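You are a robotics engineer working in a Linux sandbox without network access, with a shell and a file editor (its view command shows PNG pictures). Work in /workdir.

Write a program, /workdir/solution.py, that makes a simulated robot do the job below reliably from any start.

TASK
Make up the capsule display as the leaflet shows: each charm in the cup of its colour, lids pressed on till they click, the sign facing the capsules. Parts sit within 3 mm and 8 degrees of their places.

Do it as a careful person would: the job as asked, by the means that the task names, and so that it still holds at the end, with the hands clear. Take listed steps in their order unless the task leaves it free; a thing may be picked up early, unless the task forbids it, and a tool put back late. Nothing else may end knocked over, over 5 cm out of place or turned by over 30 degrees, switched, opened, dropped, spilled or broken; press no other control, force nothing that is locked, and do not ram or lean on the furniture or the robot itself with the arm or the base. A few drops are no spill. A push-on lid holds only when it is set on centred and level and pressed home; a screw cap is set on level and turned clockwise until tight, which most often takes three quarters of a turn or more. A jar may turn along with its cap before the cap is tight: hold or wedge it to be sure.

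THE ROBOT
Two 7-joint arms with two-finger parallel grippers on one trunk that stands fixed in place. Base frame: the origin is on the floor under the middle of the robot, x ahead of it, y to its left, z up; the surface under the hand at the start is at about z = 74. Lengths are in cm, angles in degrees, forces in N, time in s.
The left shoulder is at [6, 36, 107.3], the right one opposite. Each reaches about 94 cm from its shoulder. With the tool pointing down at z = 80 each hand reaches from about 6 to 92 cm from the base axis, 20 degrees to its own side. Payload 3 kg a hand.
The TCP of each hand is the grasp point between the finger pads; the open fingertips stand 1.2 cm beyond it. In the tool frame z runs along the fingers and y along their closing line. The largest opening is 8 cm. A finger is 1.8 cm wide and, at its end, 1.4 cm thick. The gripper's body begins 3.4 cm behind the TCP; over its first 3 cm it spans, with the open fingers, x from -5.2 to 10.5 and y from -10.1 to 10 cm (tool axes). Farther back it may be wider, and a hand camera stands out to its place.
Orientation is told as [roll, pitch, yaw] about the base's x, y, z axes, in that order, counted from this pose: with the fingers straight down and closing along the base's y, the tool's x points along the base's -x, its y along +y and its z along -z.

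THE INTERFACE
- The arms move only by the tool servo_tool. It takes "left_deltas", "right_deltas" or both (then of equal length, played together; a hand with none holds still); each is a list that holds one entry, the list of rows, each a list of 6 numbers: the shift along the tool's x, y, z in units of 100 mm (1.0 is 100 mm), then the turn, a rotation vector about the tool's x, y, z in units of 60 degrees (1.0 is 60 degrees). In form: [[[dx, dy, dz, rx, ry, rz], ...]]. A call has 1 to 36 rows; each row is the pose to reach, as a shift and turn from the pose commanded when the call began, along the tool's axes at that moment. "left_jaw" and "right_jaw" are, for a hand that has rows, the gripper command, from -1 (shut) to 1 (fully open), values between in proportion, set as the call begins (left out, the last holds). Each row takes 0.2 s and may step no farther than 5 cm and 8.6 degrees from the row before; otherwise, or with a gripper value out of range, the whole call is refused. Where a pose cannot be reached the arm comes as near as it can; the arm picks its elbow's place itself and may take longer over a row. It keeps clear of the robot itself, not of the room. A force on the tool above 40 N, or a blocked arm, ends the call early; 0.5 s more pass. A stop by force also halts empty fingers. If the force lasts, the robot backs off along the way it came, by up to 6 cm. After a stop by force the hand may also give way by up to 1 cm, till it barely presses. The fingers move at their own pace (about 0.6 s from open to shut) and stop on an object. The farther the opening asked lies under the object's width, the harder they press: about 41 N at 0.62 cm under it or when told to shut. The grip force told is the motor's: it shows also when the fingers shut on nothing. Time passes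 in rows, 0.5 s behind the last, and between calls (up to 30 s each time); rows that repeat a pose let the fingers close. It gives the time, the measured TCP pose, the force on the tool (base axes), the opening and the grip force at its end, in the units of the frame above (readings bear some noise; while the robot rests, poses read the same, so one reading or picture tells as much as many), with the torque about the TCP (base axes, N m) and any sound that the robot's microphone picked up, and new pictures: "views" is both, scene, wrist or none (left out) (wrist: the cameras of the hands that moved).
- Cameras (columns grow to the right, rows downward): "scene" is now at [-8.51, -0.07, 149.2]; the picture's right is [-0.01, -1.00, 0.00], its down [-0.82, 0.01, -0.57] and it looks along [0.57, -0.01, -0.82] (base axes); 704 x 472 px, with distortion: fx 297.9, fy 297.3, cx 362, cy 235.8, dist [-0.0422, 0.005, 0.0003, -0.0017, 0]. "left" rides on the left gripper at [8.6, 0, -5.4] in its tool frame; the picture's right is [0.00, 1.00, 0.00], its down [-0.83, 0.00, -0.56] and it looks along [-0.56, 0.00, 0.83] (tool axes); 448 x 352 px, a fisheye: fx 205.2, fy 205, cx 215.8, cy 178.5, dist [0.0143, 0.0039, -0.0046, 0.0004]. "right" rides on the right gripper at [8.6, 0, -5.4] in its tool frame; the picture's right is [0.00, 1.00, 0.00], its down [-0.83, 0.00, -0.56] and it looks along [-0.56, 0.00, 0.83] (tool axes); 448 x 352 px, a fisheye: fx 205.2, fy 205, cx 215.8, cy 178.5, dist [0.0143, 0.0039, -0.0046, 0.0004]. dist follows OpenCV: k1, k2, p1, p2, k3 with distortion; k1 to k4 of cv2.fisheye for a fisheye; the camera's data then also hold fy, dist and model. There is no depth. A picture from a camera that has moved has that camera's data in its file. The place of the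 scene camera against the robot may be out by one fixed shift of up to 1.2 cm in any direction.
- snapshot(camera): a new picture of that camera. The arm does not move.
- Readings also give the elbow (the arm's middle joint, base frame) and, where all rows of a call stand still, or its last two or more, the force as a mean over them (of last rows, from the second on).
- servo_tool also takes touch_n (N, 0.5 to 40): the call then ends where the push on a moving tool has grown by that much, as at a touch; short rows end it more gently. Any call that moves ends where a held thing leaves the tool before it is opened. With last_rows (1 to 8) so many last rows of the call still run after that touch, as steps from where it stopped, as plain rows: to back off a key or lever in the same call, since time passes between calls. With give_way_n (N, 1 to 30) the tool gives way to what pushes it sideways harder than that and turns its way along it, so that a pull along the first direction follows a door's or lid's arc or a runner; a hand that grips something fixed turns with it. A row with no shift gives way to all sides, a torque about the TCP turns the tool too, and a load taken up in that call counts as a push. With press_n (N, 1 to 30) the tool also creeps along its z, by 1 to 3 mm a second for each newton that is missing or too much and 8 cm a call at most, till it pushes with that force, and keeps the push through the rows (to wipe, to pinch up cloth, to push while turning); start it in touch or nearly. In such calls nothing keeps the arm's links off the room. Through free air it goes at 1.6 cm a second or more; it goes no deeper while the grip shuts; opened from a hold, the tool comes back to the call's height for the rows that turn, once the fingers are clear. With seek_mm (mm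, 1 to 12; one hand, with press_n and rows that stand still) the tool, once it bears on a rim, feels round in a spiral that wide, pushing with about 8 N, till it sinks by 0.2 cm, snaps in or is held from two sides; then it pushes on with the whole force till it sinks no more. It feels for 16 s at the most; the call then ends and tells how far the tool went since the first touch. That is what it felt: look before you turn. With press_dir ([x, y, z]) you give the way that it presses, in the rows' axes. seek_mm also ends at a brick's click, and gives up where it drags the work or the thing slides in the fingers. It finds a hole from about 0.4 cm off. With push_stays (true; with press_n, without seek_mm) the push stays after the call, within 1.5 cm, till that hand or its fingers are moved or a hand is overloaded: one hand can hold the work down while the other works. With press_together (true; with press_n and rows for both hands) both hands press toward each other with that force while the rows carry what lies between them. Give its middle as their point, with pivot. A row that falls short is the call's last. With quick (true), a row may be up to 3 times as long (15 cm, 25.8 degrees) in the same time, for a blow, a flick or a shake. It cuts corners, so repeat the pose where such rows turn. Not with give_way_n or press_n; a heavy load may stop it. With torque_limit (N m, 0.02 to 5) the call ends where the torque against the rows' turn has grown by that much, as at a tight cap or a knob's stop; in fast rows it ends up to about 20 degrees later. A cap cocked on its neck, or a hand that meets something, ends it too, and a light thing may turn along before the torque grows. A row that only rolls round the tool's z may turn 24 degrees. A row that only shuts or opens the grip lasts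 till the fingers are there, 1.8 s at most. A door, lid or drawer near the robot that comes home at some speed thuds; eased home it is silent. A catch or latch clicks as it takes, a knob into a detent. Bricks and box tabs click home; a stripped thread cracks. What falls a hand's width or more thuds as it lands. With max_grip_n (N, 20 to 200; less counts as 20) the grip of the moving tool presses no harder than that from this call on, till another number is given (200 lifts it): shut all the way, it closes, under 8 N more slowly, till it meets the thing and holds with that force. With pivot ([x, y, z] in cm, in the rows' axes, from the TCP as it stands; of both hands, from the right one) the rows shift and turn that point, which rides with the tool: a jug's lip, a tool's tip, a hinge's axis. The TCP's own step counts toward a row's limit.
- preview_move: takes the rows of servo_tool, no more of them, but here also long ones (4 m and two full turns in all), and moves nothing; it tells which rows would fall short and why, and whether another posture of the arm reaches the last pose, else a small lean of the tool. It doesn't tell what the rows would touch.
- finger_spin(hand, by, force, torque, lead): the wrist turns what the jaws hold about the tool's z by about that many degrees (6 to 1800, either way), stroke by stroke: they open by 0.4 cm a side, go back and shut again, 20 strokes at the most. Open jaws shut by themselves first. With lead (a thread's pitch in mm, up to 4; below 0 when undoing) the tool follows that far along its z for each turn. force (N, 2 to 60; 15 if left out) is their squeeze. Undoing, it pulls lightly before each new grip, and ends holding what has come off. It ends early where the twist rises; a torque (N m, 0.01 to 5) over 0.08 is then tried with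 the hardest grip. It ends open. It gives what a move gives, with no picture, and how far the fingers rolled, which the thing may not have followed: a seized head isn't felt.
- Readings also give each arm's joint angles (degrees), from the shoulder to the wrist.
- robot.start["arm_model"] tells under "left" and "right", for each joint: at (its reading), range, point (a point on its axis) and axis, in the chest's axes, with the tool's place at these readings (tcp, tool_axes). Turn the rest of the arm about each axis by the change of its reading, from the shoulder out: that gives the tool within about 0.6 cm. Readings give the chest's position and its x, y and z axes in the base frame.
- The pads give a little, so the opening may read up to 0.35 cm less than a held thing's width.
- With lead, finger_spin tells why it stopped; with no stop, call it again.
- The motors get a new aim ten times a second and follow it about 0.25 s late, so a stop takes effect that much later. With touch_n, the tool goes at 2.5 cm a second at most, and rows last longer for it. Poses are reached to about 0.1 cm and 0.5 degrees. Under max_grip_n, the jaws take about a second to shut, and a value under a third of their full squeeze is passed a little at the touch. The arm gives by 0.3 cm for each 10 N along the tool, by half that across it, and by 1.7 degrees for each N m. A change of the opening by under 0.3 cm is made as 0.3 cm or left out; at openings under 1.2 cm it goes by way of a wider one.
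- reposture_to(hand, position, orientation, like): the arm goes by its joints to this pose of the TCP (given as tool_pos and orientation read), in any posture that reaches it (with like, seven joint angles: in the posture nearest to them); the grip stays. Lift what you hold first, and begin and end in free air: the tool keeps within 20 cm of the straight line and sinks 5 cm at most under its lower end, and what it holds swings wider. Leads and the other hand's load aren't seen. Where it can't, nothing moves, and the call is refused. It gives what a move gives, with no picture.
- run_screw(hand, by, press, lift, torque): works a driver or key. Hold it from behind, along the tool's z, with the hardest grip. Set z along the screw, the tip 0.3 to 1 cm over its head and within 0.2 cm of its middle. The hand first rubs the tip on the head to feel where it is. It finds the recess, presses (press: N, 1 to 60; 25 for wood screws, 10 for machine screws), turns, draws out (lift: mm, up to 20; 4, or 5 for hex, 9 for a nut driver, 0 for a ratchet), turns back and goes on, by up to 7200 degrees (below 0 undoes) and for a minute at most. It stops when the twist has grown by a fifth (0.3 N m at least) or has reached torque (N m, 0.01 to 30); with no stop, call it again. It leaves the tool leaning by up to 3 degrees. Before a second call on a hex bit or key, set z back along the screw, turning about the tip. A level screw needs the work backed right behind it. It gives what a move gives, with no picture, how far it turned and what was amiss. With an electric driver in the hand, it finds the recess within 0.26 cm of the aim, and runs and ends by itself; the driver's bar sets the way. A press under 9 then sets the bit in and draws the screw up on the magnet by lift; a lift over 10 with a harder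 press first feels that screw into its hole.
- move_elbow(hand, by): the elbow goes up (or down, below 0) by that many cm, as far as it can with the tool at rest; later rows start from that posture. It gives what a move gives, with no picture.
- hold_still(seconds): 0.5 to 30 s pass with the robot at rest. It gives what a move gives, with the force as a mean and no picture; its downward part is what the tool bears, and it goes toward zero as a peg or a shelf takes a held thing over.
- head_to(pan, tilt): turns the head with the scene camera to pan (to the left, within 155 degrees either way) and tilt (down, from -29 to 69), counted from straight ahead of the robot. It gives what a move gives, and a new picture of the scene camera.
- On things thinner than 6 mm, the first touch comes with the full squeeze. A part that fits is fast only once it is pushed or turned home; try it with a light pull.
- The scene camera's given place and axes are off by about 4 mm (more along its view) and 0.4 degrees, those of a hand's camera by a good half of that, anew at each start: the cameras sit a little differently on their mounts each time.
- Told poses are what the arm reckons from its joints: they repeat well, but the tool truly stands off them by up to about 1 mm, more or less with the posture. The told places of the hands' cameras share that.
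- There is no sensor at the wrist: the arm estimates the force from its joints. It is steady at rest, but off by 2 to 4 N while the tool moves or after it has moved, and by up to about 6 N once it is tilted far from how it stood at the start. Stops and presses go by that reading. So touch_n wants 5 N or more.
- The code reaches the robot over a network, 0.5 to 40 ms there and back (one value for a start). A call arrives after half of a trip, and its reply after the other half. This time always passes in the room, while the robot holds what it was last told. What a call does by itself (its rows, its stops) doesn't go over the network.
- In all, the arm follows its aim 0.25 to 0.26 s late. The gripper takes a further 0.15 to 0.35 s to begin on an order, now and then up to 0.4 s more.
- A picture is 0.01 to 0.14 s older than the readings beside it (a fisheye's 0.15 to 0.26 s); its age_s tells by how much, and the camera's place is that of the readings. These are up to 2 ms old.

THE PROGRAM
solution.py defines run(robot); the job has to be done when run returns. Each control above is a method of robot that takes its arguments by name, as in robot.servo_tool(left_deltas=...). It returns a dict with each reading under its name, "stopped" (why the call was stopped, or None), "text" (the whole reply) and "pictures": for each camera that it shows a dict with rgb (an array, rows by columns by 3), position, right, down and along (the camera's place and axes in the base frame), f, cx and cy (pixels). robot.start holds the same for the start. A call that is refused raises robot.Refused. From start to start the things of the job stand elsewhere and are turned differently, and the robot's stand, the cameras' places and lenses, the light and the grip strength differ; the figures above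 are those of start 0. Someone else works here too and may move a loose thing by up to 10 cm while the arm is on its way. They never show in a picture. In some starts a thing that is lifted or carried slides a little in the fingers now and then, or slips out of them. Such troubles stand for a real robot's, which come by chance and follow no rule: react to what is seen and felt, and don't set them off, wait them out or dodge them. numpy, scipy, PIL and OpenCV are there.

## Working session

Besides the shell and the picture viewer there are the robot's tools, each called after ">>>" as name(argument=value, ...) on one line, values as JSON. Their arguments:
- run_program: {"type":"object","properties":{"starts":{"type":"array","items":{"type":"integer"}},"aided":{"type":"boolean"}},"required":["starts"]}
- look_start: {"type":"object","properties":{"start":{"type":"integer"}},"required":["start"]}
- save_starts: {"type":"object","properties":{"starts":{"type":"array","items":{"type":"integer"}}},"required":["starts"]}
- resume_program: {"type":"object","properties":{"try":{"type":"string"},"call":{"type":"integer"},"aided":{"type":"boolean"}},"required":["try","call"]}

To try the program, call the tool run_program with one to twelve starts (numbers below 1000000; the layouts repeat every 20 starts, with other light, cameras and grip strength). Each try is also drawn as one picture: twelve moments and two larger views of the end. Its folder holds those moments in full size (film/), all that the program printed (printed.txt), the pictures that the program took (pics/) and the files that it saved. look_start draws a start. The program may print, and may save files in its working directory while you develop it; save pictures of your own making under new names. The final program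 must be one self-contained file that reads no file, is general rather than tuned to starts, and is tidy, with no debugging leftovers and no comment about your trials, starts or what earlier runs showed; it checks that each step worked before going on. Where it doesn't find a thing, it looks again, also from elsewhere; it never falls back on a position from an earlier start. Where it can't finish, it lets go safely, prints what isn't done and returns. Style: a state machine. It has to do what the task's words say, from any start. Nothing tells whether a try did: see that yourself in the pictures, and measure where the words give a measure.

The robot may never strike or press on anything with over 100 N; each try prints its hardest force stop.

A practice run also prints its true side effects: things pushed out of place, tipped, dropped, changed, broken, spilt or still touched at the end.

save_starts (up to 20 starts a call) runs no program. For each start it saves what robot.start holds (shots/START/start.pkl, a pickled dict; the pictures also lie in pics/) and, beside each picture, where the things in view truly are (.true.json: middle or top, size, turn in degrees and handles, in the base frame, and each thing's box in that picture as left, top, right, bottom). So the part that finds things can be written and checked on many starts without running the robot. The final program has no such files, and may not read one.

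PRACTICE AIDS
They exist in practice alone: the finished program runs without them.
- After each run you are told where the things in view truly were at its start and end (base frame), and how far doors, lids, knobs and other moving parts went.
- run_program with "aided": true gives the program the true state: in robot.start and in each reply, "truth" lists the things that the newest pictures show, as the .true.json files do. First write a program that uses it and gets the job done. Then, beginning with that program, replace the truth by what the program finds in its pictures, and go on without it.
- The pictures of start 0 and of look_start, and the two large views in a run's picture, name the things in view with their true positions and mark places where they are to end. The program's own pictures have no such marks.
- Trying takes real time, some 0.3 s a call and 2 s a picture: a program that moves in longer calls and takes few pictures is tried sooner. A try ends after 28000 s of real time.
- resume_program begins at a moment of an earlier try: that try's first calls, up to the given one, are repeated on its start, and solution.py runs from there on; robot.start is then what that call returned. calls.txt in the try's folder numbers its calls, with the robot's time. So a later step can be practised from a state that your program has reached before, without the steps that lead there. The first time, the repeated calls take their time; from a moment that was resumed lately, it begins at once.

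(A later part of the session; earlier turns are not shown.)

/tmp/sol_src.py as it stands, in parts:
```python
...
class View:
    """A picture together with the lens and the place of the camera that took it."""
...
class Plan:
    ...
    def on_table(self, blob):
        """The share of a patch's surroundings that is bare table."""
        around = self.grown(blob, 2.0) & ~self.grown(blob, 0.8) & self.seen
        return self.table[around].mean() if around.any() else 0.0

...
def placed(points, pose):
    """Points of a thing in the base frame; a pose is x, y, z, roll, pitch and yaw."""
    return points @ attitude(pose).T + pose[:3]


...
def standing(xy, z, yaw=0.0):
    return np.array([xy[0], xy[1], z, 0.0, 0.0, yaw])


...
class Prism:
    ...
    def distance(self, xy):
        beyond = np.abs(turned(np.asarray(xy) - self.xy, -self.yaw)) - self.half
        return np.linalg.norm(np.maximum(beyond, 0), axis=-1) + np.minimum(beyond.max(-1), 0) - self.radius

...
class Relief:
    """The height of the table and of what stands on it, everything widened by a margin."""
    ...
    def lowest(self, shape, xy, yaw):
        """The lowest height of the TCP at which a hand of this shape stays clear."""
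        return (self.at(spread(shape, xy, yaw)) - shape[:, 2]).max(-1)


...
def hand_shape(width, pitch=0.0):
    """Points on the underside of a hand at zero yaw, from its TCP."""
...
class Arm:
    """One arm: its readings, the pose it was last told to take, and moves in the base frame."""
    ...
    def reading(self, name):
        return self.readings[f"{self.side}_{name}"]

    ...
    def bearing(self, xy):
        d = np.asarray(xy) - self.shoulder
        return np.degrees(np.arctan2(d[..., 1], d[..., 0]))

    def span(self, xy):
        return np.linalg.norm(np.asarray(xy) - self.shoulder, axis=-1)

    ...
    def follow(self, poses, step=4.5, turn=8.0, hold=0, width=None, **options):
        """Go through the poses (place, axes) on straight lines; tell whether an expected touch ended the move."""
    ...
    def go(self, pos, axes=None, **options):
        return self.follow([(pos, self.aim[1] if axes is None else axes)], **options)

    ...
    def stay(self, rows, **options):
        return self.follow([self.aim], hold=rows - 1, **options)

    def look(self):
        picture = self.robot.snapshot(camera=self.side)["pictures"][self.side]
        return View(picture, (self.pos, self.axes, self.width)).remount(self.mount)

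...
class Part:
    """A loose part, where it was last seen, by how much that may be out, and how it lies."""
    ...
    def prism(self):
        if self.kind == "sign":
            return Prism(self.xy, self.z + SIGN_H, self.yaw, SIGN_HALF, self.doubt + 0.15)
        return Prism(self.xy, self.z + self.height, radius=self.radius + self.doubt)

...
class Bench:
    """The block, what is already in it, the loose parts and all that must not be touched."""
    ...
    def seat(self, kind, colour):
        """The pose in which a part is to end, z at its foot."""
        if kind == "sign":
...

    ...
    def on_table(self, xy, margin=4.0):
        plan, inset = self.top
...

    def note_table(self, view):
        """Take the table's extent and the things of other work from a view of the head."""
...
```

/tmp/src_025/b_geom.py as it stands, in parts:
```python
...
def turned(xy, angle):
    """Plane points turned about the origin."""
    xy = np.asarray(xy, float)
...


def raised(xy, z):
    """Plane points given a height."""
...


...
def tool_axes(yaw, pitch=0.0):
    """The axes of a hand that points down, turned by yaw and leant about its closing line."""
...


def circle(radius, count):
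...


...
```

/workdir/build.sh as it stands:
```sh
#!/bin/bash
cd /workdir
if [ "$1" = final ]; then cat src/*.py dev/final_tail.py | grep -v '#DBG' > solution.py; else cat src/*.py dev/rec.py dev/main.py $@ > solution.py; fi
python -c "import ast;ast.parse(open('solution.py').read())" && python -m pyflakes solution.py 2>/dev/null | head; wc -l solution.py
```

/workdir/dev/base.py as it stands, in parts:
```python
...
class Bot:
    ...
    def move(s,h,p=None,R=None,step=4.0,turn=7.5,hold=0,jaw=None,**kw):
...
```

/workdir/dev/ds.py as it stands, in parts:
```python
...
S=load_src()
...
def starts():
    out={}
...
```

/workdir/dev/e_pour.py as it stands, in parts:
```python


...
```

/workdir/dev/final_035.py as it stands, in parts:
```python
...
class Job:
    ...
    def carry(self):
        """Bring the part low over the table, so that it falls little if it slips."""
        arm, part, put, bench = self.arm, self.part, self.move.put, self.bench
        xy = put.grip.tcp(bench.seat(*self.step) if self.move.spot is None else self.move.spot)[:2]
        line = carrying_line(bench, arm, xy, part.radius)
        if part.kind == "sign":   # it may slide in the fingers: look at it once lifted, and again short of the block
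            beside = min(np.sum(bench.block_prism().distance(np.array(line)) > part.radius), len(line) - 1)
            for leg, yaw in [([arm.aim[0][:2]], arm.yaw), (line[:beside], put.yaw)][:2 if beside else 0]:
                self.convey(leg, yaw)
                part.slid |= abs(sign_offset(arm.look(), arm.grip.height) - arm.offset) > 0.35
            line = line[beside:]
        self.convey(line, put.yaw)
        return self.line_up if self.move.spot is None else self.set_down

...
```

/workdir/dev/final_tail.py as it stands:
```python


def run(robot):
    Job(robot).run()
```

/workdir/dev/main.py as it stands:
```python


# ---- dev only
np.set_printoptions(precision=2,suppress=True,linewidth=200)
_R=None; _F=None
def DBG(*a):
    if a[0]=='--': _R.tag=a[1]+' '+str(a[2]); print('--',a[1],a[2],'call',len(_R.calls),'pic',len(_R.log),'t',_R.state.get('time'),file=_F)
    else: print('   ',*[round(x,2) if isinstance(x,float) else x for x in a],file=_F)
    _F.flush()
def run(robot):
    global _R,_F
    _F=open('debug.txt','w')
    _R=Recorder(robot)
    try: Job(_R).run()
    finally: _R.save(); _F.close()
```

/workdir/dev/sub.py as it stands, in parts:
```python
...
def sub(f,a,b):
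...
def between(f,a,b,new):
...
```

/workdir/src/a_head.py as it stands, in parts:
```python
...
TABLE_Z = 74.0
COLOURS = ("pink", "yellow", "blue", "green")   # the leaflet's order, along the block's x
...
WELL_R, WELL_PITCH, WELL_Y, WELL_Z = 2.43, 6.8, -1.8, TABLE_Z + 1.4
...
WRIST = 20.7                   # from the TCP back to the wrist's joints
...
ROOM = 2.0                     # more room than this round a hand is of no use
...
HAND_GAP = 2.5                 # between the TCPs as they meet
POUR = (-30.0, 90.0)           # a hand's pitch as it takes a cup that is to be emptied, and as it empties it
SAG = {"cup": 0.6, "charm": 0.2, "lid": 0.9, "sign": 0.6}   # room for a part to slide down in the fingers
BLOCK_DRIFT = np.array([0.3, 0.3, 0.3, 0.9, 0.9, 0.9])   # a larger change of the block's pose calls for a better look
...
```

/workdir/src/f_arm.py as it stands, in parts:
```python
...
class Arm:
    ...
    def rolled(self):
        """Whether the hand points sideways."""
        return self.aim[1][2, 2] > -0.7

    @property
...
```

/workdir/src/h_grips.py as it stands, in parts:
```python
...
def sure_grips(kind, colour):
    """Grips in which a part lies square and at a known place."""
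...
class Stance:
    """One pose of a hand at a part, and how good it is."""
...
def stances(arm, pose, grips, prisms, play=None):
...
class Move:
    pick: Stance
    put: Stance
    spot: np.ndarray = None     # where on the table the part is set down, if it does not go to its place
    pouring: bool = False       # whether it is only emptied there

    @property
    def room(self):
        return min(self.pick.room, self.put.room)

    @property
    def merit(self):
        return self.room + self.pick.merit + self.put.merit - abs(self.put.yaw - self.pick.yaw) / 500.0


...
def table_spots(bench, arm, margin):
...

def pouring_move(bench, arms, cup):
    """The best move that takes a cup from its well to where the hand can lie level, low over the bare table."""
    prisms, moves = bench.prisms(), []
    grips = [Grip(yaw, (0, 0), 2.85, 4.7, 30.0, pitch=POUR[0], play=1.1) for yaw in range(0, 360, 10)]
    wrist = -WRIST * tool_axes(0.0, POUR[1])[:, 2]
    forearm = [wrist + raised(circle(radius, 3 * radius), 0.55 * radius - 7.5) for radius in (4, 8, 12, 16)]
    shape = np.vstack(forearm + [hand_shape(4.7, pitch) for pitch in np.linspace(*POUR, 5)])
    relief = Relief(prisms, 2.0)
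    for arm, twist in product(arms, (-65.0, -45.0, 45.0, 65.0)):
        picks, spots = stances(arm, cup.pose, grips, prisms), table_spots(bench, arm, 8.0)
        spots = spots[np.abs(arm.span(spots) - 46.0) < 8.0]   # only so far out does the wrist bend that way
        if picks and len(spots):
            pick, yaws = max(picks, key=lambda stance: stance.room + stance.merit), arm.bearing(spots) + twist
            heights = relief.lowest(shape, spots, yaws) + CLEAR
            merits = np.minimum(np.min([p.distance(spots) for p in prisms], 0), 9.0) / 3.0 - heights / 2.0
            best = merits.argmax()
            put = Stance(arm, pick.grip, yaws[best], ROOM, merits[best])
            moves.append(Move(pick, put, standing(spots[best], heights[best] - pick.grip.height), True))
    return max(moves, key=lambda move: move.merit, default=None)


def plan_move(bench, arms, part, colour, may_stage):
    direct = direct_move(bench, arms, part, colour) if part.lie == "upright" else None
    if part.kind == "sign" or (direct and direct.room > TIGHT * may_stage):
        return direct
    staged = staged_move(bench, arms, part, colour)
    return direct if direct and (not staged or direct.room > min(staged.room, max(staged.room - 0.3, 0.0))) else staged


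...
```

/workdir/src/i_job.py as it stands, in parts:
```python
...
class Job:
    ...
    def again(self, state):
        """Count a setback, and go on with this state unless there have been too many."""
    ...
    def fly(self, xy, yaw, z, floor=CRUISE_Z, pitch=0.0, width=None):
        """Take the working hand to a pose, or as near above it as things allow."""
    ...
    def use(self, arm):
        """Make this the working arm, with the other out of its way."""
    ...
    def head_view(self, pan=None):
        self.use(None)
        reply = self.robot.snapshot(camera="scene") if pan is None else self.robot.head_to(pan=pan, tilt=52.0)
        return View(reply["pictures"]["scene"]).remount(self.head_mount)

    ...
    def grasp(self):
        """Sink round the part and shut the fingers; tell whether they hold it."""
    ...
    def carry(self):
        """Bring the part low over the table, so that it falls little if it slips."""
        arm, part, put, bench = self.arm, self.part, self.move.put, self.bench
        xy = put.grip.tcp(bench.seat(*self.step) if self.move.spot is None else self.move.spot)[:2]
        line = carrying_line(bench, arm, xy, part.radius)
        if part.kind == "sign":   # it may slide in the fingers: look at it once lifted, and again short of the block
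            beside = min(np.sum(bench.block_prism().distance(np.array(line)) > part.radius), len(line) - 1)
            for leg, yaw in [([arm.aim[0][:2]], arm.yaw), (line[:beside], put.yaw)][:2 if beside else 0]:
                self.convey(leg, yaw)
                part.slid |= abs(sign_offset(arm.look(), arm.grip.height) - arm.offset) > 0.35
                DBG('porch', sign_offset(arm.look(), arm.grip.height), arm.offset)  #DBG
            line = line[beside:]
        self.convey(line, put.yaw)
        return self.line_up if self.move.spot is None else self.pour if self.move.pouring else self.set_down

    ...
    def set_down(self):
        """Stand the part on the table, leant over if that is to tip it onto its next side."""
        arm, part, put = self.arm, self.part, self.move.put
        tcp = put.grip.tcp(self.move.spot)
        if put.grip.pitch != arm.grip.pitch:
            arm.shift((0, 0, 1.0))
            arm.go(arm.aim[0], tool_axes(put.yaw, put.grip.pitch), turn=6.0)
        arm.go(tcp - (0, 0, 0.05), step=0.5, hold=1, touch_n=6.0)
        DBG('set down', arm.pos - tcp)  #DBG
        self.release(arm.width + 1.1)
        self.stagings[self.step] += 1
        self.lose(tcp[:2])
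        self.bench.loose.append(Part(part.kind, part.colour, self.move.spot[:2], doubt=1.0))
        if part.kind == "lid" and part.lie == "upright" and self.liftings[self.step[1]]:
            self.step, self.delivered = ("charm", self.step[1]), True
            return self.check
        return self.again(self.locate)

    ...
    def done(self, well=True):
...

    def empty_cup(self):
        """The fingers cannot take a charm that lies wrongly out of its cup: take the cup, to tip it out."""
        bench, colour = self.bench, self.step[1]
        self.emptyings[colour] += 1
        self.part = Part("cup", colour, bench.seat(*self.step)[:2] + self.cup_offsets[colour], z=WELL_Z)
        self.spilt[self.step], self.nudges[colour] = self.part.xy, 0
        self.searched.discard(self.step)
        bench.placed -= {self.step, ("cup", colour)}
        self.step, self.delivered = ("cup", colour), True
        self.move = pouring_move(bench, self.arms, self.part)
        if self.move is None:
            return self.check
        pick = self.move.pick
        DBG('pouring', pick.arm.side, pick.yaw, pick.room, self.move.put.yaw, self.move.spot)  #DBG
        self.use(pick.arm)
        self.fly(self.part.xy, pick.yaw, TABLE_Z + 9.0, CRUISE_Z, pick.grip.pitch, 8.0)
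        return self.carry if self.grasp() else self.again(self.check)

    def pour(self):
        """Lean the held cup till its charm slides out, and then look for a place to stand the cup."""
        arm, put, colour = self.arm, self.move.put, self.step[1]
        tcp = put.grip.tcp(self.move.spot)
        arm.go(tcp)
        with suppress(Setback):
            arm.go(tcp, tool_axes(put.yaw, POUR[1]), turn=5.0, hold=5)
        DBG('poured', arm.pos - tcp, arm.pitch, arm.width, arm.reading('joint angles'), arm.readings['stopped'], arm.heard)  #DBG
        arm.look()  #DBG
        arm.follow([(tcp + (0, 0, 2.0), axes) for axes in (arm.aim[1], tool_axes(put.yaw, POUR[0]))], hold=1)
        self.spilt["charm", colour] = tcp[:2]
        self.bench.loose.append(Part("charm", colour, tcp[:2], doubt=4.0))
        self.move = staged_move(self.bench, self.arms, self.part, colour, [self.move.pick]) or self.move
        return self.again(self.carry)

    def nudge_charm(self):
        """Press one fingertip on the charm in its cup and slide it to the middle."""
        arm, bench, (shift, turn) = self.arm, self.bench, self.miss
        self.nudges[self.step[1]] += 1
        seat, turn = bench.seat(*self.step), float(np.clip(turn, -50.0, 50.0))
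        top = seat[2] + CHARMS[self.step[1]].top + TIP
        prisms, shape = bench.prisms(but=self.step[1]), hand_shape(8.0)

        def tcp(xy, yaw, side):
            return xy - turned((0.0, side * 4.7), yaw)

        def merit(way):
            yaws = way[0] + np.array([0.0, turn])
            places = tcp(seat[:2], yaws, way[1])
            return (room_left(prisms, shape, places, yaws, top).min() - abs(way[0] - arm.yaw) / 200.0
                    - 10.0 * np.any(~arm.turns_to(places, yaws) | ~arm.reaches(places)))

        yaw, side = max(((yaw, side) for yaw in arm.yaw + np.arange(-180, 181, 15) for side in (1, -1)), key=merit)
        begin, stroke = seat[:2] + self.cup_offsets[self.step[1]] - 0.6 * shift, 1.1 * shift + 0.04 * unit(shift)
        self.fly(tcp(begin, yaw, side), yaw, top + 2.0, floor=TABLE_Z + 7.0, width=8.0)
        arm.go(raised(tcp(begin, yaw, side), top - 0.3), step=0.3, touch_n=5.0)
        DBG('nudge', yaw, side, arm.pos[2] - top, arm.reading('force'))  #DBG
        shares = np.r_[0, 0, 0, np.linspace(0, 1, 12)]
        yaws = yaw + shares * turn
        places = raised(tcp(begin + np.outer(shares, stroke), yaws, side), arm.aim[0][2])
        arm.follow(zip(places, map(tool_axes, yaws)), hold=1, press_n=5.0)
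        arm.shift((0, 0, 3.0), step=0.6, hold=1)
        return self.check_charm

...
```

```bash
cd /workdir && grep -h "SW\|RAISED" runs/044_*/debug.txt | cut -c1-260
```

```text
    SW right 40 -130 no
    SW right 40 -105 [[-20, 151, 40, 11, 75], [-54, 145, 22, 28, 106], [-15, 141, 83, 68, 10], [-55, 144, 25, 29, 103], [-28, 150, 48, 14, 69]]
    SW right 40 -85 [[-12, 152, 26, 9, 65], [-52, 151, 11, 13, 98], [5, 133, 56, 64, 15], [-53, 151, 11, 13, 98], [-12, 152, 25, 9, 66]]
    SW right 40 -65 [[-13, 152, 28, 9, 43], [-47, 155, 27, -2, 69], [1, 124, 41, 73, 15], [-48, 156, 24, -2, 72], [-9, 153, 20, 8, 49]]
    SW right 40 -45 [[-6, 153, 14, 7, 34], [-35, 159, 24, -20, 49], [9, 117, 22, 78, 16], [-39, 160, 17, -20, 56], [-1, 153, 4, 7, 42]]
    SW right 40 45 [[13, 152, -28, 9, -24], [21, 156, -45, -24, -28], [12, 116, -34, 84, -7], [23, 156, -44, -23, -30], [16, 151, -33, 10, -19]]
    SW right 40 65 [[-26, 150, 46, 13, -99], [-8, 147, 90, 30, -153], [-52, 127, 5, 60, -50], [-1, 147, 89, 28, -153], [-21, 151, 40, 11, -94]]
    SW right 40 85 [[-29, 150, 49, 14, -121], [-19, 145, 73, 39, -156], [-57, 137, 16, 43, -67], [-14, 145, 71, 37, -155], [-25, 150, 44, 12, -118]]
    SW right 47 -130 no
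    SW right 47 -105 [[-14, 140, 22, 16, 88], [-48, 133, 10, 32, 111], [-1, 130, 79, 62, 18], [-51, 132, 19, 34, 105], [-29, 138, 41, 20, 75]]
    SW right 47 -85 [[-15, 140, 23, 16, 67], [-48, 139, 4, 18, 100], [8, 122, 54, 65, 22], [-48, 139, 2, 18, 101], [-14, 140, 21, 15, 69]]
    SW right 47 -65 [[-10, 140, 16, 15, 52], [-48, 145, 6, 3, 82], [9, 111, 36, 75, 24], [-48, 145, 3, 2, 85], [-6, 140, 10, 15, 57]]
    SW right 47 -45 [[-3, 141, 5, 15, 41], [-43, 149, 4, -12, 64], [13, 101, 19, 84, 22], [-45, 149, -1, -13, 69], [2, 141, -4, 14, 48]]
    SW right 47 45 [[18, 139, -28, 17, -24], [19, 139, -71, -17, 0], [11, 100, -35, 91, -12], [19, 139, -71, -17, 0], [21, 139, -31, 18, -21]]
    SW right 47 65 [[-30, 138, 43, 21, -96], [-8, 137, 82, 31, -143], [-51, 113, 3, 65, -52], [-3, 137, 80, 29, -143], [-25, 139, 37, 19, -92]]
    SW right 47 85 [[-31, 138, 44, 21, -117], [-18, 133, 68, 42, -149], [-58, 125, 12, 46, -68], [-15, 133, 66, 40, -148], [-28, 138, 41, 20, -114]]
    SW right 54 -130 no
    SW right 54 -105 [[-15, 126, 20, 23, 90], [-44, 119, 8, 39, 111], [1, 118, 77, 61, 25], [-48, 118, 15, 40, 106], [-28, 125, 36, 27, 79]]
    SW right 54 -85 [[-16, 126, 22, 24, 69], [-44, 125, 1, 25, 100], [8, 108, 53, 68, 29], [-43, 126, 0, 24, 101], [-15, 126, 20, 23, 70]]
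    SW right 54 -65 [[-12, 127, 15, 22, 54], [-44, 132, 0, 9, 85], [10, 96, 35, 80, 29], [-44, 132, -2, 9, 86], [-7, 127, 10, 22, 57]]
    SW right 54 -45 [[-4, 127, 5, 22, 41], [-41, 137, -1, -6, 66], [11, 82, 20, 92, 26], [-41, 136, -5, -6, 69], [0, 127, 0, 21, 44]]
    SW right 54 45 [[16, 126, -22, 23, -29], [13, 126, 86, 14, -130], [-37, 82, 0, 90, -39], [19, 127, 83, 11, -129], [-20, 126, 27, 24, -64]]
    SW right 54 65 [[-31, 125, 40, 28, -93], [-10, 125, 76, 34, -134], [-50, 97, 3, 71, -54], [-7, 125, 74, 32, -134], [-28, 125, 36, 27, -90]]
    SW right 54 85 [[-32, 124, 42, 29, -114], [-18, 120, 63, 46, -142], [-59, 112, 10, 51, -68], [-15, 121, 62, 44, -141], [-30, 125, 39, 28, -112]]
    SW right 61 -130 no
    SW right 61 -105 [[-15, 111, 18, 31, 92], [-41, 102, 7, 46, 111], [3, 105, 73, 61, 32], [-43, 102, 11, 47, 108], [-26, 110, 32, 34, 84]]
    SW right 61 -85 [[-18, 111, 22, 31, 70], [-41, 111, 2, 31, 98], [8, 92, 51, 72, 36], [-40, 111, 1, 31, 99], [-16, 111, 20, 31, 71]]
    SW right 61 -65 [[-13, 111, 16, 30, 54], [-40, 118, 0, 16, 83], [7, 75, 36, 88, 35], [-40, 118, -2, 16, 84], [-11, 111, 13, 30, 55]]
    SW right 61 -45 [[-6, 112, 8, 29, 39], [-37, 123, -1, 1, 64], [8, 51, 23, 106, 32], [-37, 123, -5, 1, 66], [-3, 112, 4, 29, 42]]
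    SW right 61 45 [[13, 111, -17, 30, -33], [37, 123, -9, 1, -54], [-3, 50, -27, 108, -30], [37, 123, -8, 1, -55], [11, 111, -14, 30, -35]]
    SW right 61 65 [[14, 111, -18, 30, -52], [40, 118, 0, 16, -82], [-10, 75, -35, 87, -36], [39, 118, 4, 15, -85], [9, 111, -11, 30, -57]]
    SW right 61 85 [[12, 111, -15, 30, -74], [33, 110, 11, 32, -107], [-25, 93, -37, 65, -42], [29, 110, 17, 32, -111], [3, 112, -4, 29, -81]]
    SW right 68 -130 no
    SW right 68 -105 [[-31, 92, 37, 44, 83], [-46, 81, 18, 57, 105], [-2, 89, 74, 65, 40], [-46, 82, 17, 57, 105], [-31, 92, 36, 44, 84]]
    SW right 68 -85 [[-18, 93, 21, 40, 72], [-38, 93, 3, 40, 96], [8, 71, 48, 77, 45], [-38, 92, 3, 40, 96], [-17, 93, 19, 39, 73]]
    SW right 68 -65 [[-13, 93, 16, 39, 55], [-36, 101, 0, 23, 81], [10, 32, 35, 103, 48], [-36, 102, 0, 23, 80], [-12, 93, 15, 39, 55]]
    SW right 68 -45 [[-8, 94, 9, 39, 39], [-33, 108, 0, 9, 61], [7, 24, 18, 104, 37], [-30, 107, -14, 9, 71], [0, 94, 0, 38, 44]]
    SW right 68 45 [[16, 93, -19, 40, -33], [35, 108, -11, 9, -52], [0, 24, -25, 105, -36], [32, 108, 5, 9, -65], [4, 94, -5, 39, -41]]
    SW right 68 65 [[8, 93, -9, 39, -59], [32, 101, 8, 24, -86], [-16, 32, -28, 102, -49], [33, 101, 8, 24, -86], [7, 93, -8, 39, -60]]
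    SW right 68 85 [[10, 94, -12, 39, -77], [32, 93, 5, 40, -101], [-16, 72, -42, 74, -47], [31, 93, 6, 40, -102], [10, 94, -11, 39, -78]]
    SW left 40 -130 [[-122, 146, -77, 34, -77], [-117, 136, -46, 53, -108], [-132, 152, -120, 82, -15], [-117, 136, -44, 52, -109], [-125, 146, -74, 31, -78]]
    SW left 40 -105 [[-28, 150, 49, 14, -141], [-23, 141, 58, 45, -162], [-55, 147, 33, 25, -85], [-20, 141, 56, 44, -161], [-25, 150, 45, 13, -139]]
    SW left 40 -85 [[-28, 150, 49, 14, -121], [-18, 145, 72, 38, -156], [-57, 138, 17, 43, -67], [-14, 145, 71, 37, -155], [-25, 150, 44, 13, -118]]
    SW left 40 -65 [[-27, 150, 47, 14, -100], [-8, 147, 90, 30, -153], [-52, 127, 5, 59, -50], [-1, 147, 88, 27, -152], [-21, 151, 40, 11, -94]]
    SW left 40 -45 [[-24, 151, 43, 12, -77], [0, 147, 112, 22, -154], [-43, 118, 2, 74, -37], [13, 147, 113, 18, -157], [-17, 151, 34, 10, -70]]
    SW left 40 45 [[-15, 152, 31, 10, 21], [-25, 157, 41, -22, 33], [-9, 116, 32, 83, 8], [-26, 157, 39, -22, 35], [-13, 152, 27, 9, 24]]
    SW left 40 65 [[-14, 152, 29, 9, 43], [-47, 155, 28, -2, 68], [1, 124, 41, 73, 15], [-48, 156, 23, -2, 72], [-9, 153, 19, 8, 50]]
    SW left 40 85 [[-12, 152, 26, 9, 65], [-52, 151, 11, 13, 98], [5, 133, 56, 64, 15], [-52, 151, 11, 13, 98], [-12, 152, 25, 9, 66]]
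    SW left 47 -130 [[-36, 137, 50, 24, -165], [-32, 122, 47, 60, -170], [-47, 138, 79, -3, -140], [-32, 122, 47, 60, -170], [-36, 137, 50, 24, -166]]
    SW left 47 -105 [[-32, 137, 46, 22, -138], [-24, 129, 56, 50, -157], [-58, 136, 29, 26, -87], [-22, 129, 55, 50, -156], [-30, 138, 43, 21, -136]]
    SW left 47 -85 [[-31, 138, 44, 21, -117], [-18, 133, 68, 42, -149], [-58, 125, 13, 46, -68], [-15, 133, 66, 40, -148], [-28, 138, 41, 20, -115]]
    SW left 47 -65 [[-30, 138, 43, 21, -96], [-8, 137, 83, 31, -144], [-51, 113, 3, 65, -52], [-3, 137, 81, 29, -143], [-25, 138, 36, 19, -91]]
    SW left 47 -45 [[-27, 138, 39, 19, -73], [1, 137, 103, 20, -144], [-41, 102, 2, 81, -39], [10, 137, 102, 17, -145], [-21, 139, 33, 17, -69]]
    SW left 47 45 [[-18, 140, 28, 16, 24], [-34, 147, 32, -13, 39], [-7, 100, 32, 89, 13], [-35, 147, 29, -13, 41], [-15, 140, 24, 16, 26]]
    SW left 47 65 [[-19, 139, 29, 17, 43], [-47, 144, 22, 3, 69], [-3, 110, 43, 79, 19], [-48, 144, 18, 3, 73], [-15, 140, 23, 16, 48]]
    SW left 47 85 [[-18, 139, 29, 17, 63], [-50, 139, 11, 18, 95], [3, 121, 57, 68, 21], [-49, 139, 7, 18, 98], [-15, 140, 23, 16, 67]]
    SW left 54 -130 [[24, 125, -31, 26, -107], [26, 110, 3, 53, -139], [-64, 135, -31, -4, -51], [22, 110, 6, 53, -142], [8, 127, -10, 22, -122]]
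    SW left 54 -105 [[3, 127, -4, 22, -102], [23, 118, 20, 41, -131], [-48, 122, -37, 33, -44], [22, 118, 20, 41, -131], [1, 127, -1, 21, -103]]
    SW left 54 -85 [[-2, 127, 3, 21, -87], [23, 124, 34, 30, -125], [-39, 111, -26, 54, -44], [23, 124, 35, 30, -125], [-5, 127, 7, 21, -90]]
    SW left 54 -65 [[-8, 127, 12, 22, -74], [29, 128, 49, 16, -121], [-34, 97, -16, 73, -41], [28, 128, 49, 16, -121], [-10, 127, 14, 22, -75]]
    SW left 54 -45 [[-14, 126, 19, 23, -58], [43, 131, 57, -2, -113], [-30, 83, -6, 90, -36], [38, 129, 68, 1, -121], [-16, 126, 22, 23, -60]]
    SW left 54 45 [[-33, 124, 42, 29, 15], [-37, 132, 47, -3, 24], [-20, 80, 42, 102, 14], [-36, 132, 48, -4, 24], [-33, 124, 42, 29, 15]]
    SW left 54 65 [[-18, 126, 24, 24, 47], [-46, 132, 13, 9, 74], [0, 95, 42, 84, 26], [-46, 132, 11, 9, 75], [-15, 126, 20, 23, 50]]
    SW left 54 85 [[-19, 126, 25, 24, 66], [-46, 126, 7, 24, 96], [5, 108, 55, 70, 28], [-45, 126, 5, 24, 97], [-17, 126, 22, 23, 69]]
    SW left 61 -130 [[22, 110, -28, 33, -111], [30, 92, -4, 61, -134], [-41, 115, -87, 25, -22], [28, 92, -2, 62, -135], [16, 111, -20, 31, -116]]
    SW left 61 -105 [[11, 111, -14, 30, -95], [28, 102, 8, 46, -121], [-31, 107, -53, 46, -40], [27, 102, 10, 46, -122], [7, 111, -9, 29, -98]]
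    SW left 61 -85 [[3, 112, -4, 29, -82], [28, 110, 19, 32, -112], [-28, 94, -34, 64, -44], [26, 110, 21, 34, -114], [1, 112, -1, 29, -84]]
    SW left 61 -65 [[-2, 112, 4, 29, -67], [29, 116, 29, 19, -103], [-26, 76, -21, 83, -43], [29, 116, 30, 18, -104], [-4, 112, 5, 29, -68]]
    SW left 61 -45 [[-8, 111, 10, 30, -51], [33, 121, 35, 3, -91], [-24, 52, -10, 104, -37], [33, 121, 37, 3, -92], [-10, 111, 12, 30, -53]]
    SW left 61 45 [[-27, 110, 33, 34, 23], [-38, 121, 33, 3, 36], [-9, 49, 38, 111, 26], [-39, 121, 32, 3, 37], [-25, 110, 31, 33, 24]]
    SW left 61 65 [[-19, 111, 24, 32, 49], [-43, 118, 12, 16, 73], [0, 74, 42, 91, 33], [-43, 118, 8, 16, 76], [-17, 111, 21, 31, 50]]
    SW left 61 85 [[-21, 111, 26, 32, 67], [-43, 111, 7, 31, 95], [3, 92, 54, 74, 35], [-42, 111, 5, 31, 96], [-19, 111, 24, 32, 69]]
    SW left 68 -130 [[21, 93, -25, 41, -115], [31, 67, -8, 73, -131], [-27, 101, -86, 32, -33], [29, 67, -6, 73, -132], [19, 93, -23, 40, -116]]
    SW left 68 -105 [[14, 93, -17, 39, -94], [31, 82, 0, 55, -114], [-19, 90, -58, 54, -45], [31, 82, 0, 55, -115], [14, 93, -17, 39, -94]]
    SW left 68 -85 [[10, 94, -12, 38, -77], [32, 93, 4, 40, -101], [-16, 72, -42, 74, -47], [31, 93, 6, 39, -102], [10, 93, -11, 39, -78]]
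    SW left 68 -65 [[7, 94, -8, 38, -60], [32, 101, 10, 24, -87], [-17, 32, -28, 102, -49], [32, 101, 9, 24, -87], [6, 94, -7, 38, -60]]
    SW left 68 -45 [[1, 94, -2, 38, -43], [30, 107, 13, 9, -71], [-11, 26, -13, 103, -37], [32, 108, 4, 9, -64], [5, 94, -6, 38, -41]]
    SW left 68 45 [[-12, 93, 14, 39, 36], [-34, 108, 3, 9, 58], [3, 28, 21, 104, 36], [-34, 107, 3, 9, 58], [-11, 93, 12, 39, 37]]
    SW left 68 65 [[-15, 93, 17, 40, 54], [-38, 101, 3, 24, 78], [7, 34, 37, 102, 47], [-36, 101, 0, 24, 81], [-13, 93, 15, 39, 56]]
    SW left 68 85 [[-15, 93, 18, 40, 74], [-36, 92, 1, 40, 97], [10, 72, 47, 76, 46], [-35, 93, 0, 40, 98], [-15, 93, 18, 40, 74]]
```

```bash
cd /workdir/dev && cat sub.py t_emp2.py | head -60; cat > ed.py <<'EOF'
from sub import *
sub('a_head','''POUR = (-30.0, 90.0)           # a hand's pitch as it takes a cup that is to be emptied, and as it empties it
''','''ROLL = (-28.0, 58.0)           # how far a hand can pitch either way with its fingers at the table
SPILL = 8.0                    # a cup is emptied this far aside of where it is rolled over
''')
sub('f_arm','''        """Whether the hand points sideways."""
        return self.aim[1][2, 2] > -0.7
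''','''        """Whether the hand is turned to face the other one."""
        return abs(self.aim[1][2, 1]) > 0.5
''')
sub('h_grips','''    pouring: bool = False       # whether it is only emptied there
''','''    spill: float = 0.0          # for a cup that is to be emptied: how far from there along the closing line
''')
between('h_grips','def pouring_move(','def plan_move(','''def rolling_grips(spill):
    """Three grips that lay a cup on its side, tip its charm out low over the table, and stand it up again.

    Each is a list of the TCP's places and pitches, from the spot on the table and at zero yaw.
    """
    back, over = ROLL
    lay = [(0.0, 1.7, back), (0.0, 3.0, back), (0.0, 3.0, over), (0.0, 2.5, over)]
    tip = [(0.0, 2.4, back), (0.0, 2.9, back), (spill, 2.9, back), (spill, 2.9, 25.0), (spill, 6.0, 25.0),
           (0.0, 6.0, back), (0.0, 2.4, back)]
    return [[((0.0, aside, waist) - 0.8 * tool_axes(0.0, pitch)[:, 2], pitch) for aside, waist, pitch in grip]
            for grip in (lay, tip, lay[::-1])]


def emptying_move(bench, arms, cup):
    """The best move that takes a cup from its well to a bare place where the hand can roll it over."""
    prisms, moves = bench.prisms(but=cup.colour), []
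    relief, wrist = Relief(prisms, 1.5), -WRIST * tool_axes(0.0, ROLL[1])[:, 2]
    forearm = [wrist + raised(circle(radius, 3 * radius), 0.55 * radius - 5.0) for radius in (4, 8, 12, 16)]
    for arm, spill in product(arms, (-SPILL, SPILL)):
        picks = stances(arm, cup.pose, sure_grips("cup", cup.colour), prisms)
        shape = np.vstack(forearm + [tcp + hand_shape(5.6, pitch) for tcp, pitch in sum(rolling_grips(spill)[:2], [])])
        spots = table_spots(bench, arm, 5.0)
        spots = spots[np.abs(arm.span(spots) - 54.0) < 12.0]
        for twist in (-110.0, -90.0, -70.0, 70.0, 90.0) * bool(picks):   # so twisted, the wrist pitches freely
            yaws = arm.bearing(spots) + twist
            spilt = spots + turned((0.0, spill), yaws)
            free = np.min([prism.distance(xy) for prism in prisms for xy in (spots, spilt)], 0)
            clear = (relief.lowest(shape, spots, yaws) < TABLE_Z - 0.3) & bench.on_table(spilt, 8.0)
            for best in np.flatnonzero(clear)[np.argsort(free[clear])[-1:]]:
                pick = max(picks, key=lambda stance: stance.room + stance.merit - abs(stance.yaw - yaws[best]) / 500.0)
                put = Stance(arm, pick.grip, yaws[best], ROOM, min(free[best], 10.0) / 3.0)
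                moves += [Move(pick, put, standing(spots[best], TABLE_Z), spill)] * bool(free[best] > 4.0)
    return max(moves, key=lambda move: move.merit, default=None)


''')
sub('i_job','''self.line_up if self.move.spot is None else self.pour if self.move.pouring else self.set_down''','''self.line_up if self.move.spot is None else self.set_down''')
sub('i_job','''        DBG('set down', arm.pos - tcp)  #DBG
''','''        DBG('set down', arm.pos - tcp)  #DBG
        if self.move.spill:
            self.roll_cup()
''')
between('i_job','    def empty_cup(self):','    def nudge_charm(self):','''    def empty_cup(self):
        """The fingers cannot take a charm that lies wrongly out of its cup: take the cup, to tip it out."""
        bench, colour = self.bench, self.step[1]
        self.emptyings[colour] += 1
        self.part = Part("cup", colour, bench.seat(*self.step)[:2] + self.cup_offsets[colour], z=WELL_Z)
        self.move = emptying_move(bench, self.arms, self.part)
        if self.move is None:
            return self.done(False)
        self.spilt[self.step], self.nudges[colour] = self.part.xy, 0
        self.searched.discard(self.step)
        self.use(self.move.pick.arm)
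        self.fly(self.part.xy, self.move.pick.yaw, TABLE_Z + 9.0, width=8.0)
        DBG('emptying', self.arm.side, self.move.pick.yaw, self.move.put.yaw, self.move.spot, self.move.spill, self.move.put.merit)  #DBG
        bench.placed -= {self.step, ("cup", colour)}
        self.step, self.delivered = ("cup", colour), True
        return self.carry if self.grasp() else self.again(self.check_cup)

    def roll_cup(self):
        """Empty the cup that stands between the fingers. However it ends up, it is looked at afresh."""
        arm, yaw, spot, width = self.arm, self.move.put.yaw, self.move.spot, self.move.put.grip.width
        spilt = self.spilt["charm", self.step[1]] = spot[:2] + turned((0.0, self.move.spill), yaw)
        self.bench.loose.append(Part("charm", self.step[1], spilt, doubt=1.5))
        arm.grip = None
        with suppress(Setback):
            for grip in rolling_grips(self.move.spill):
                poses = [(placed(tcp, standing(spot, TABLE_Z, yaw)), tool_axes(yaw, pitch)) for tcp, pitch in grip]
                arm.stay(5, width=width + 0.7)
                arm.look()  #DBG
                arm.go(*poses[0], turn=6.0, hold=1)
                arm.stay(8, width=0.0)
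                DBG('rolling', arm.pos - poses[0][0], arm.width, arm.reading('force'))  #DBG
                if arm.width < width - 0.6:
                    break
                arm.follow(poses[1:], step=1.0, turn=5.0, hold=1)
                DBG('rolled', arm.pos - poses[-1][0], arm.width, arm.reading('force'), arm.reading('joint angles'))  #DBG

''')
EOF
python ed.py; cd ..; cat src/b_geom.py; awk 'length>120 && !/#DBG/{print FILENAME": "FNR}' src/*.py
```

```text
def _p(f): return '/workdir/src/'+f+('' if f.endswith('.py') else '.py')
def sub(f,a,b):
    f=_p(f); s=open(f).read(); assert s.count(a)==1,(f,s.count(a),a); open(f,'w').write(s.replace(a,b))
def between(f,a,b,new):
    f=_p(f); s=open(f).read(); assert s.count(a)==1,(f,s.count(a),a); i=s.index(a); j=s.index(b,i); open(f,'w').write(s[:i]+new+s[j:])
from ds import *
np.set_printoptions(precision=2,suppress=True,linewidth=200)
import collections; Q=collections.defaultdict(list)
W={'pink':'heart','yellow':'star','blue':'dice','green':'bear'}
S.MIXES['light']=(0.6,0.6,0.6)
for f in sorted(glob.glob('/workdir/runs/01[2-7]*/log.pkl')):
    name=f.split('/')[-2]; log=pickle.load(open(f,'rb')); M=mounts(name)
    for k,l in enumerate(log):
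        m=re.match(r"check_(cup|charm) \('\w+', '(\w+)'",l['tag'])
        if not m or not l['truth']: continue
        v=mkview(l).remount(M[l['cam']]); c=[t for t in l['truth'] if 'cup' in t['name'] and np.linalg.norm(np.array(t['centre'][:2])-v.pos[:2])<2.5 and abs(t['centre'][2]-76.7)<.15]
        if not c: continue
        cup=S.fit([v],S.MOUTH,S.standing(c[0]['centre'][:2],75.4),(0,1),(8,4,2))[0]
        ch=[t for t in l['truth'] if W[m[2]] in t['name'] and 'charm' in t['name'] and np.linalg.norm(np.array(t['centre'][:2])-cup[:2])<1.5]
        key='empty' if not ch else 'flat' if ch[0]['tilt']%180<8 or ch[0]['tilt']>172 else 'edge'
        r=[]
        for mix in(m[2],'bright','light'):
            S.CHARMS[m[2]].colour=mix; p,q=S.measure_charm(v,m[2],cup[:2],S.SEAT_Z['charm']); n=S.EYELETS.get(m[2],(1,))[0]
            r+=[q,abs(S.wrap(n*(p[5]-ch[0]['yaw']))/n) if ch else 0]
        Q[key,m[2]].append(r)
        if key=='edge':
            xy=S.grid(np.linspace(-1.5,1.5,31),np.linspace(-1.5,1.5,31),0)[:,:2]; xy=xy[np.linalg.norm(xy,axis=1)<1.5]
            li=v.sample(v.mix('bright'),v.project(S.raised(cup[:2]+xy,S.CUP_TOP-0.3))); print(xy[li>np.percentile(li,75)].mean(0))
for k in sorted(Q):
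    q=np.array(Q[k]); print(k,len(q),*[(np.sort(q[:,j])[-3:] if k[0]=='empty' else np.sort(q[:,j])[:3],q[:,j+1].max().round(1).item()) for j in(0,2,4)])


# ---------------------------------------------------------------------------- geometry
def wrap(angle):
    return (angle + 180.0) % 360.0 - 180.0


def unit(vectors):
    return vectors / (np.linalg.norm(vectors, axis=-1, keepdims=True) + 1e-12)


def heading(angle):
    a = np.radians(angle)
    return np.stack([np.cos(a), np.sin(a)], -1)


def turned(xy, angle):
    """Plane points turned about the origin."""
    xy = np.asarray(xy, float)
    c, s = np.cos(np.radians(angle)), np.sin(np.radians(angle))
    return np.stack([c * xy[..., 0] - s * xy[..., 1], s * xy[..., 0] + c * xy[..., 1]], -1)


def raised(xy, z):
    """Plane points given a height."""
    xy = np.asarray(xy, float)
    return np.concatenate([xy, np.broadcast_to(np.asarray(z, float)[..., None], xy.shape[:-1] + (1,))], -1)


def spin(vector):
    return Rotation.from_rotvec(vector, degrees=True).as_matrix()


def tool_axes(yaw, pitch=0.0):
    """The axes of a hand that points down, turned by yaw and leant about its closing line."""
    return spin([0, 0, yaw]) @ spin([0, pitch, 0]) @ TOOL_DOWN


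def circle(radius, count):
    return radius * heading(np.arange(count) * 360.0 / count)


def grid(xs, ys, z):
    return np.array([(x, y, z) for x in xs for y in ys], float)


def disc(radius):
    return cv2.getStructuringElement(cv2.MORPH_ELLIPSE, (2 * round(radius) + 1,) * 2)
```

```bash
cd /workdir/dev && cat > t_roll.py <<'EOF'
from ds import *
S.DBG=lambda *a:None
np.set_printoptions(precision=1,suppress=True,linewidth=200)
class R: pass
for s,(st,T) in starts().items():
    r=R(); r.start=st; arms=[S.Arm(r,h,dict(st)) for h in S.HANDS]
    v=S.View(st['pictures']['scene']); B=S.Bench(); T=T if isinstance(T,list) else T['things']
    tb=[t for t in T if 'block' in t['name']][0]; B.block=S.standing(tb['centre'][:2],74,tb['yaw']); B.note_table(v)
    B.loose=[p for p in B.loose if p.kind!='cup']; B.placed={('cup',c) for c in S.COLOURS}; out=[]
    for c in S.COLOURS[::3]:
        B.loose=[p for p in B.loose if not(p.kind=='charm' and S.COLOURS.index(p.colour)<=S.COLOURS.index(c))]
        t=time.time(); m=S.emptying_move(B,arms,S.Part('cup',c,B.seat('cup',c)[:2],z=S.WELL_Z))
        out.append('NONE' if m is None else f"{m.pick.arm.side[0]} {m.spot[:2]} yaw {m.put.yaw:.0f} sp {m.spill} free {3*m.put.merit:.1f} room {m.pick.room:.1f} {time.time()-t:.1f}s")
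    print(s,len(B.loose),*out,sep=' | ')
EOF
python t_roll.py
```

```text
0 | 6 | r [27.5 20.5] yaw -41 sp 8.0 free 10.0 room 1.9 3.2s | r [36.5 22. ] yaw -48 sp -8.0 free 10.0 room 2.0 2.8s
1 | 5 | r [30.5 25. ] yaw -2 sp -8.0 free 10.0 room 2.0 3.1s | r [29.  23.5] yaw -41 sp 8.0 free 10.0 room 2.0 3.1s
2 | 5 | r [38.  14.5] yaw -32 sp 8.0 free 6.8 room 1.9 2.7s | r [32.  23.5] yaw -44 sp 8.0 free 10.0 room 2.0 2.6s
3 | 5 | l [63.5 19. ] yaw -86 sp 8.0 free 10.0 room 2.0 2.3s | r [41. 13.] yaw -56 sp 8.0 free 10.0 room 2.0 1.2s
4 | 5 | r [35. 22.] yaw -47 sp -8.0 free 10.0 room 2.0 2.9s | r [35. 22.] yaw -47 sp -8.0 free 10.0 room 2.0 2.8s
5 | 5 | r [32.  7.] yaw -51 sp 8.0 free 10.0 room 2.0 2.7s | r [32. 13.] yaw -48 sp 8.0 free 10.0 room 2.0 2.7s
6 | 5 | r [44. 16.] yaw -36 sp -8.0 free 10.0 room 0.9 1.1s | r [36.5  7. ] yaw -55 sp 8.0 free 10.0 room 2.0 2.7s
7 | 5 | l [68.  17.5] yaw -107 sp 8.0 free 10.0 room 2.0 2.6s | r [38.  11.5] yaw -34 sp 8.0 free 10.0 room 2.0 2.7s
8 | 5 | r [27.5 17.5] yaw -42 sp 8.0 free 10.0 room 2.0 3.0s | r [27.5 17.5] yaw -42 sp 8.0 free 10.0 room 2.0 3.0s
9 | 5 | NONE | r [29.  23.5] yaw -41 sp 8.0 free 10.0 room 2.0 2.9s
10 | 5 | r [27.5 19. ] yaw 159 sp -8.0 free 10.0 room 2.0 2.8s | r [27.5 19. ] yaw -41 sp 8.0 free 10.0 room 2.0 2.7s
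11 | 5 | r [35. 22.] yaw -47 sp -8.0 free 10.0 room 2.0 2.6s | l [35.   5.5] yaw 44 sp 8.0 free 10.0 room 2.0 2.7s
12 | 5 | l [54.5 14.5] yaw 66 sp 8.0 free 8.8 room 2.0 2.6s | r [47.  14.5] yaw -59 sp -8.0 free 10.0 room 2.0 2.8s
13 | 5 | r [36.5 22. ] yaw -48 sp -8.0 free 10.0 room 2.0 3.0s | l [47.  23.5] yaw 73 sp 8.0 free 10.0 room 2.0 2.7s
14 | 5 | l [48.5 38.5] yaw 73 sp 8.0 free 7.3 room 2.0 1.7s | l [48.5 38.5] yaw 73 sp 8.0 free 7.3 room 2.0 2.1s
15 | 5 | r [30.5 25. ] yaw -2 sp 8.0 free 10.0 room 2.0 3.1s | r [29.  23.5] yaw -41 sp 8.0 free 10.0 room 2.0 2.7s
16 | 5 | r [32.  20.5] yaw -45 sp 8.0 free 10.0 room 2.0 2.5s | NONE
17 | 5 | r [32.  20.5] yaw -45 sp 8.0 free 10.0 room 2.0 2.8s | r [41. 19.] yaw -52 sp -8.0 free 10.0 room 1.7 2.7s
18 | 5 | l [59. 10.] yaw -136 sp 8.0 free 8.0 room 2.0 1.7s | r [47. 10.] yaw -42 sp 8.0 free 10.0 room 2.0 0.8s
19 | 5 | l [47. 22.] yaw 71 sp 8.0 free 10.0 room 2.0 2.3s | r [36.5 16. ] yaw -50 sp 8.0 free 10.0 room 2.0 2.6s
```

```bash
cd /workdir && ./build.sh dev/e_pour.py
```

```text
2186 solution.py
```

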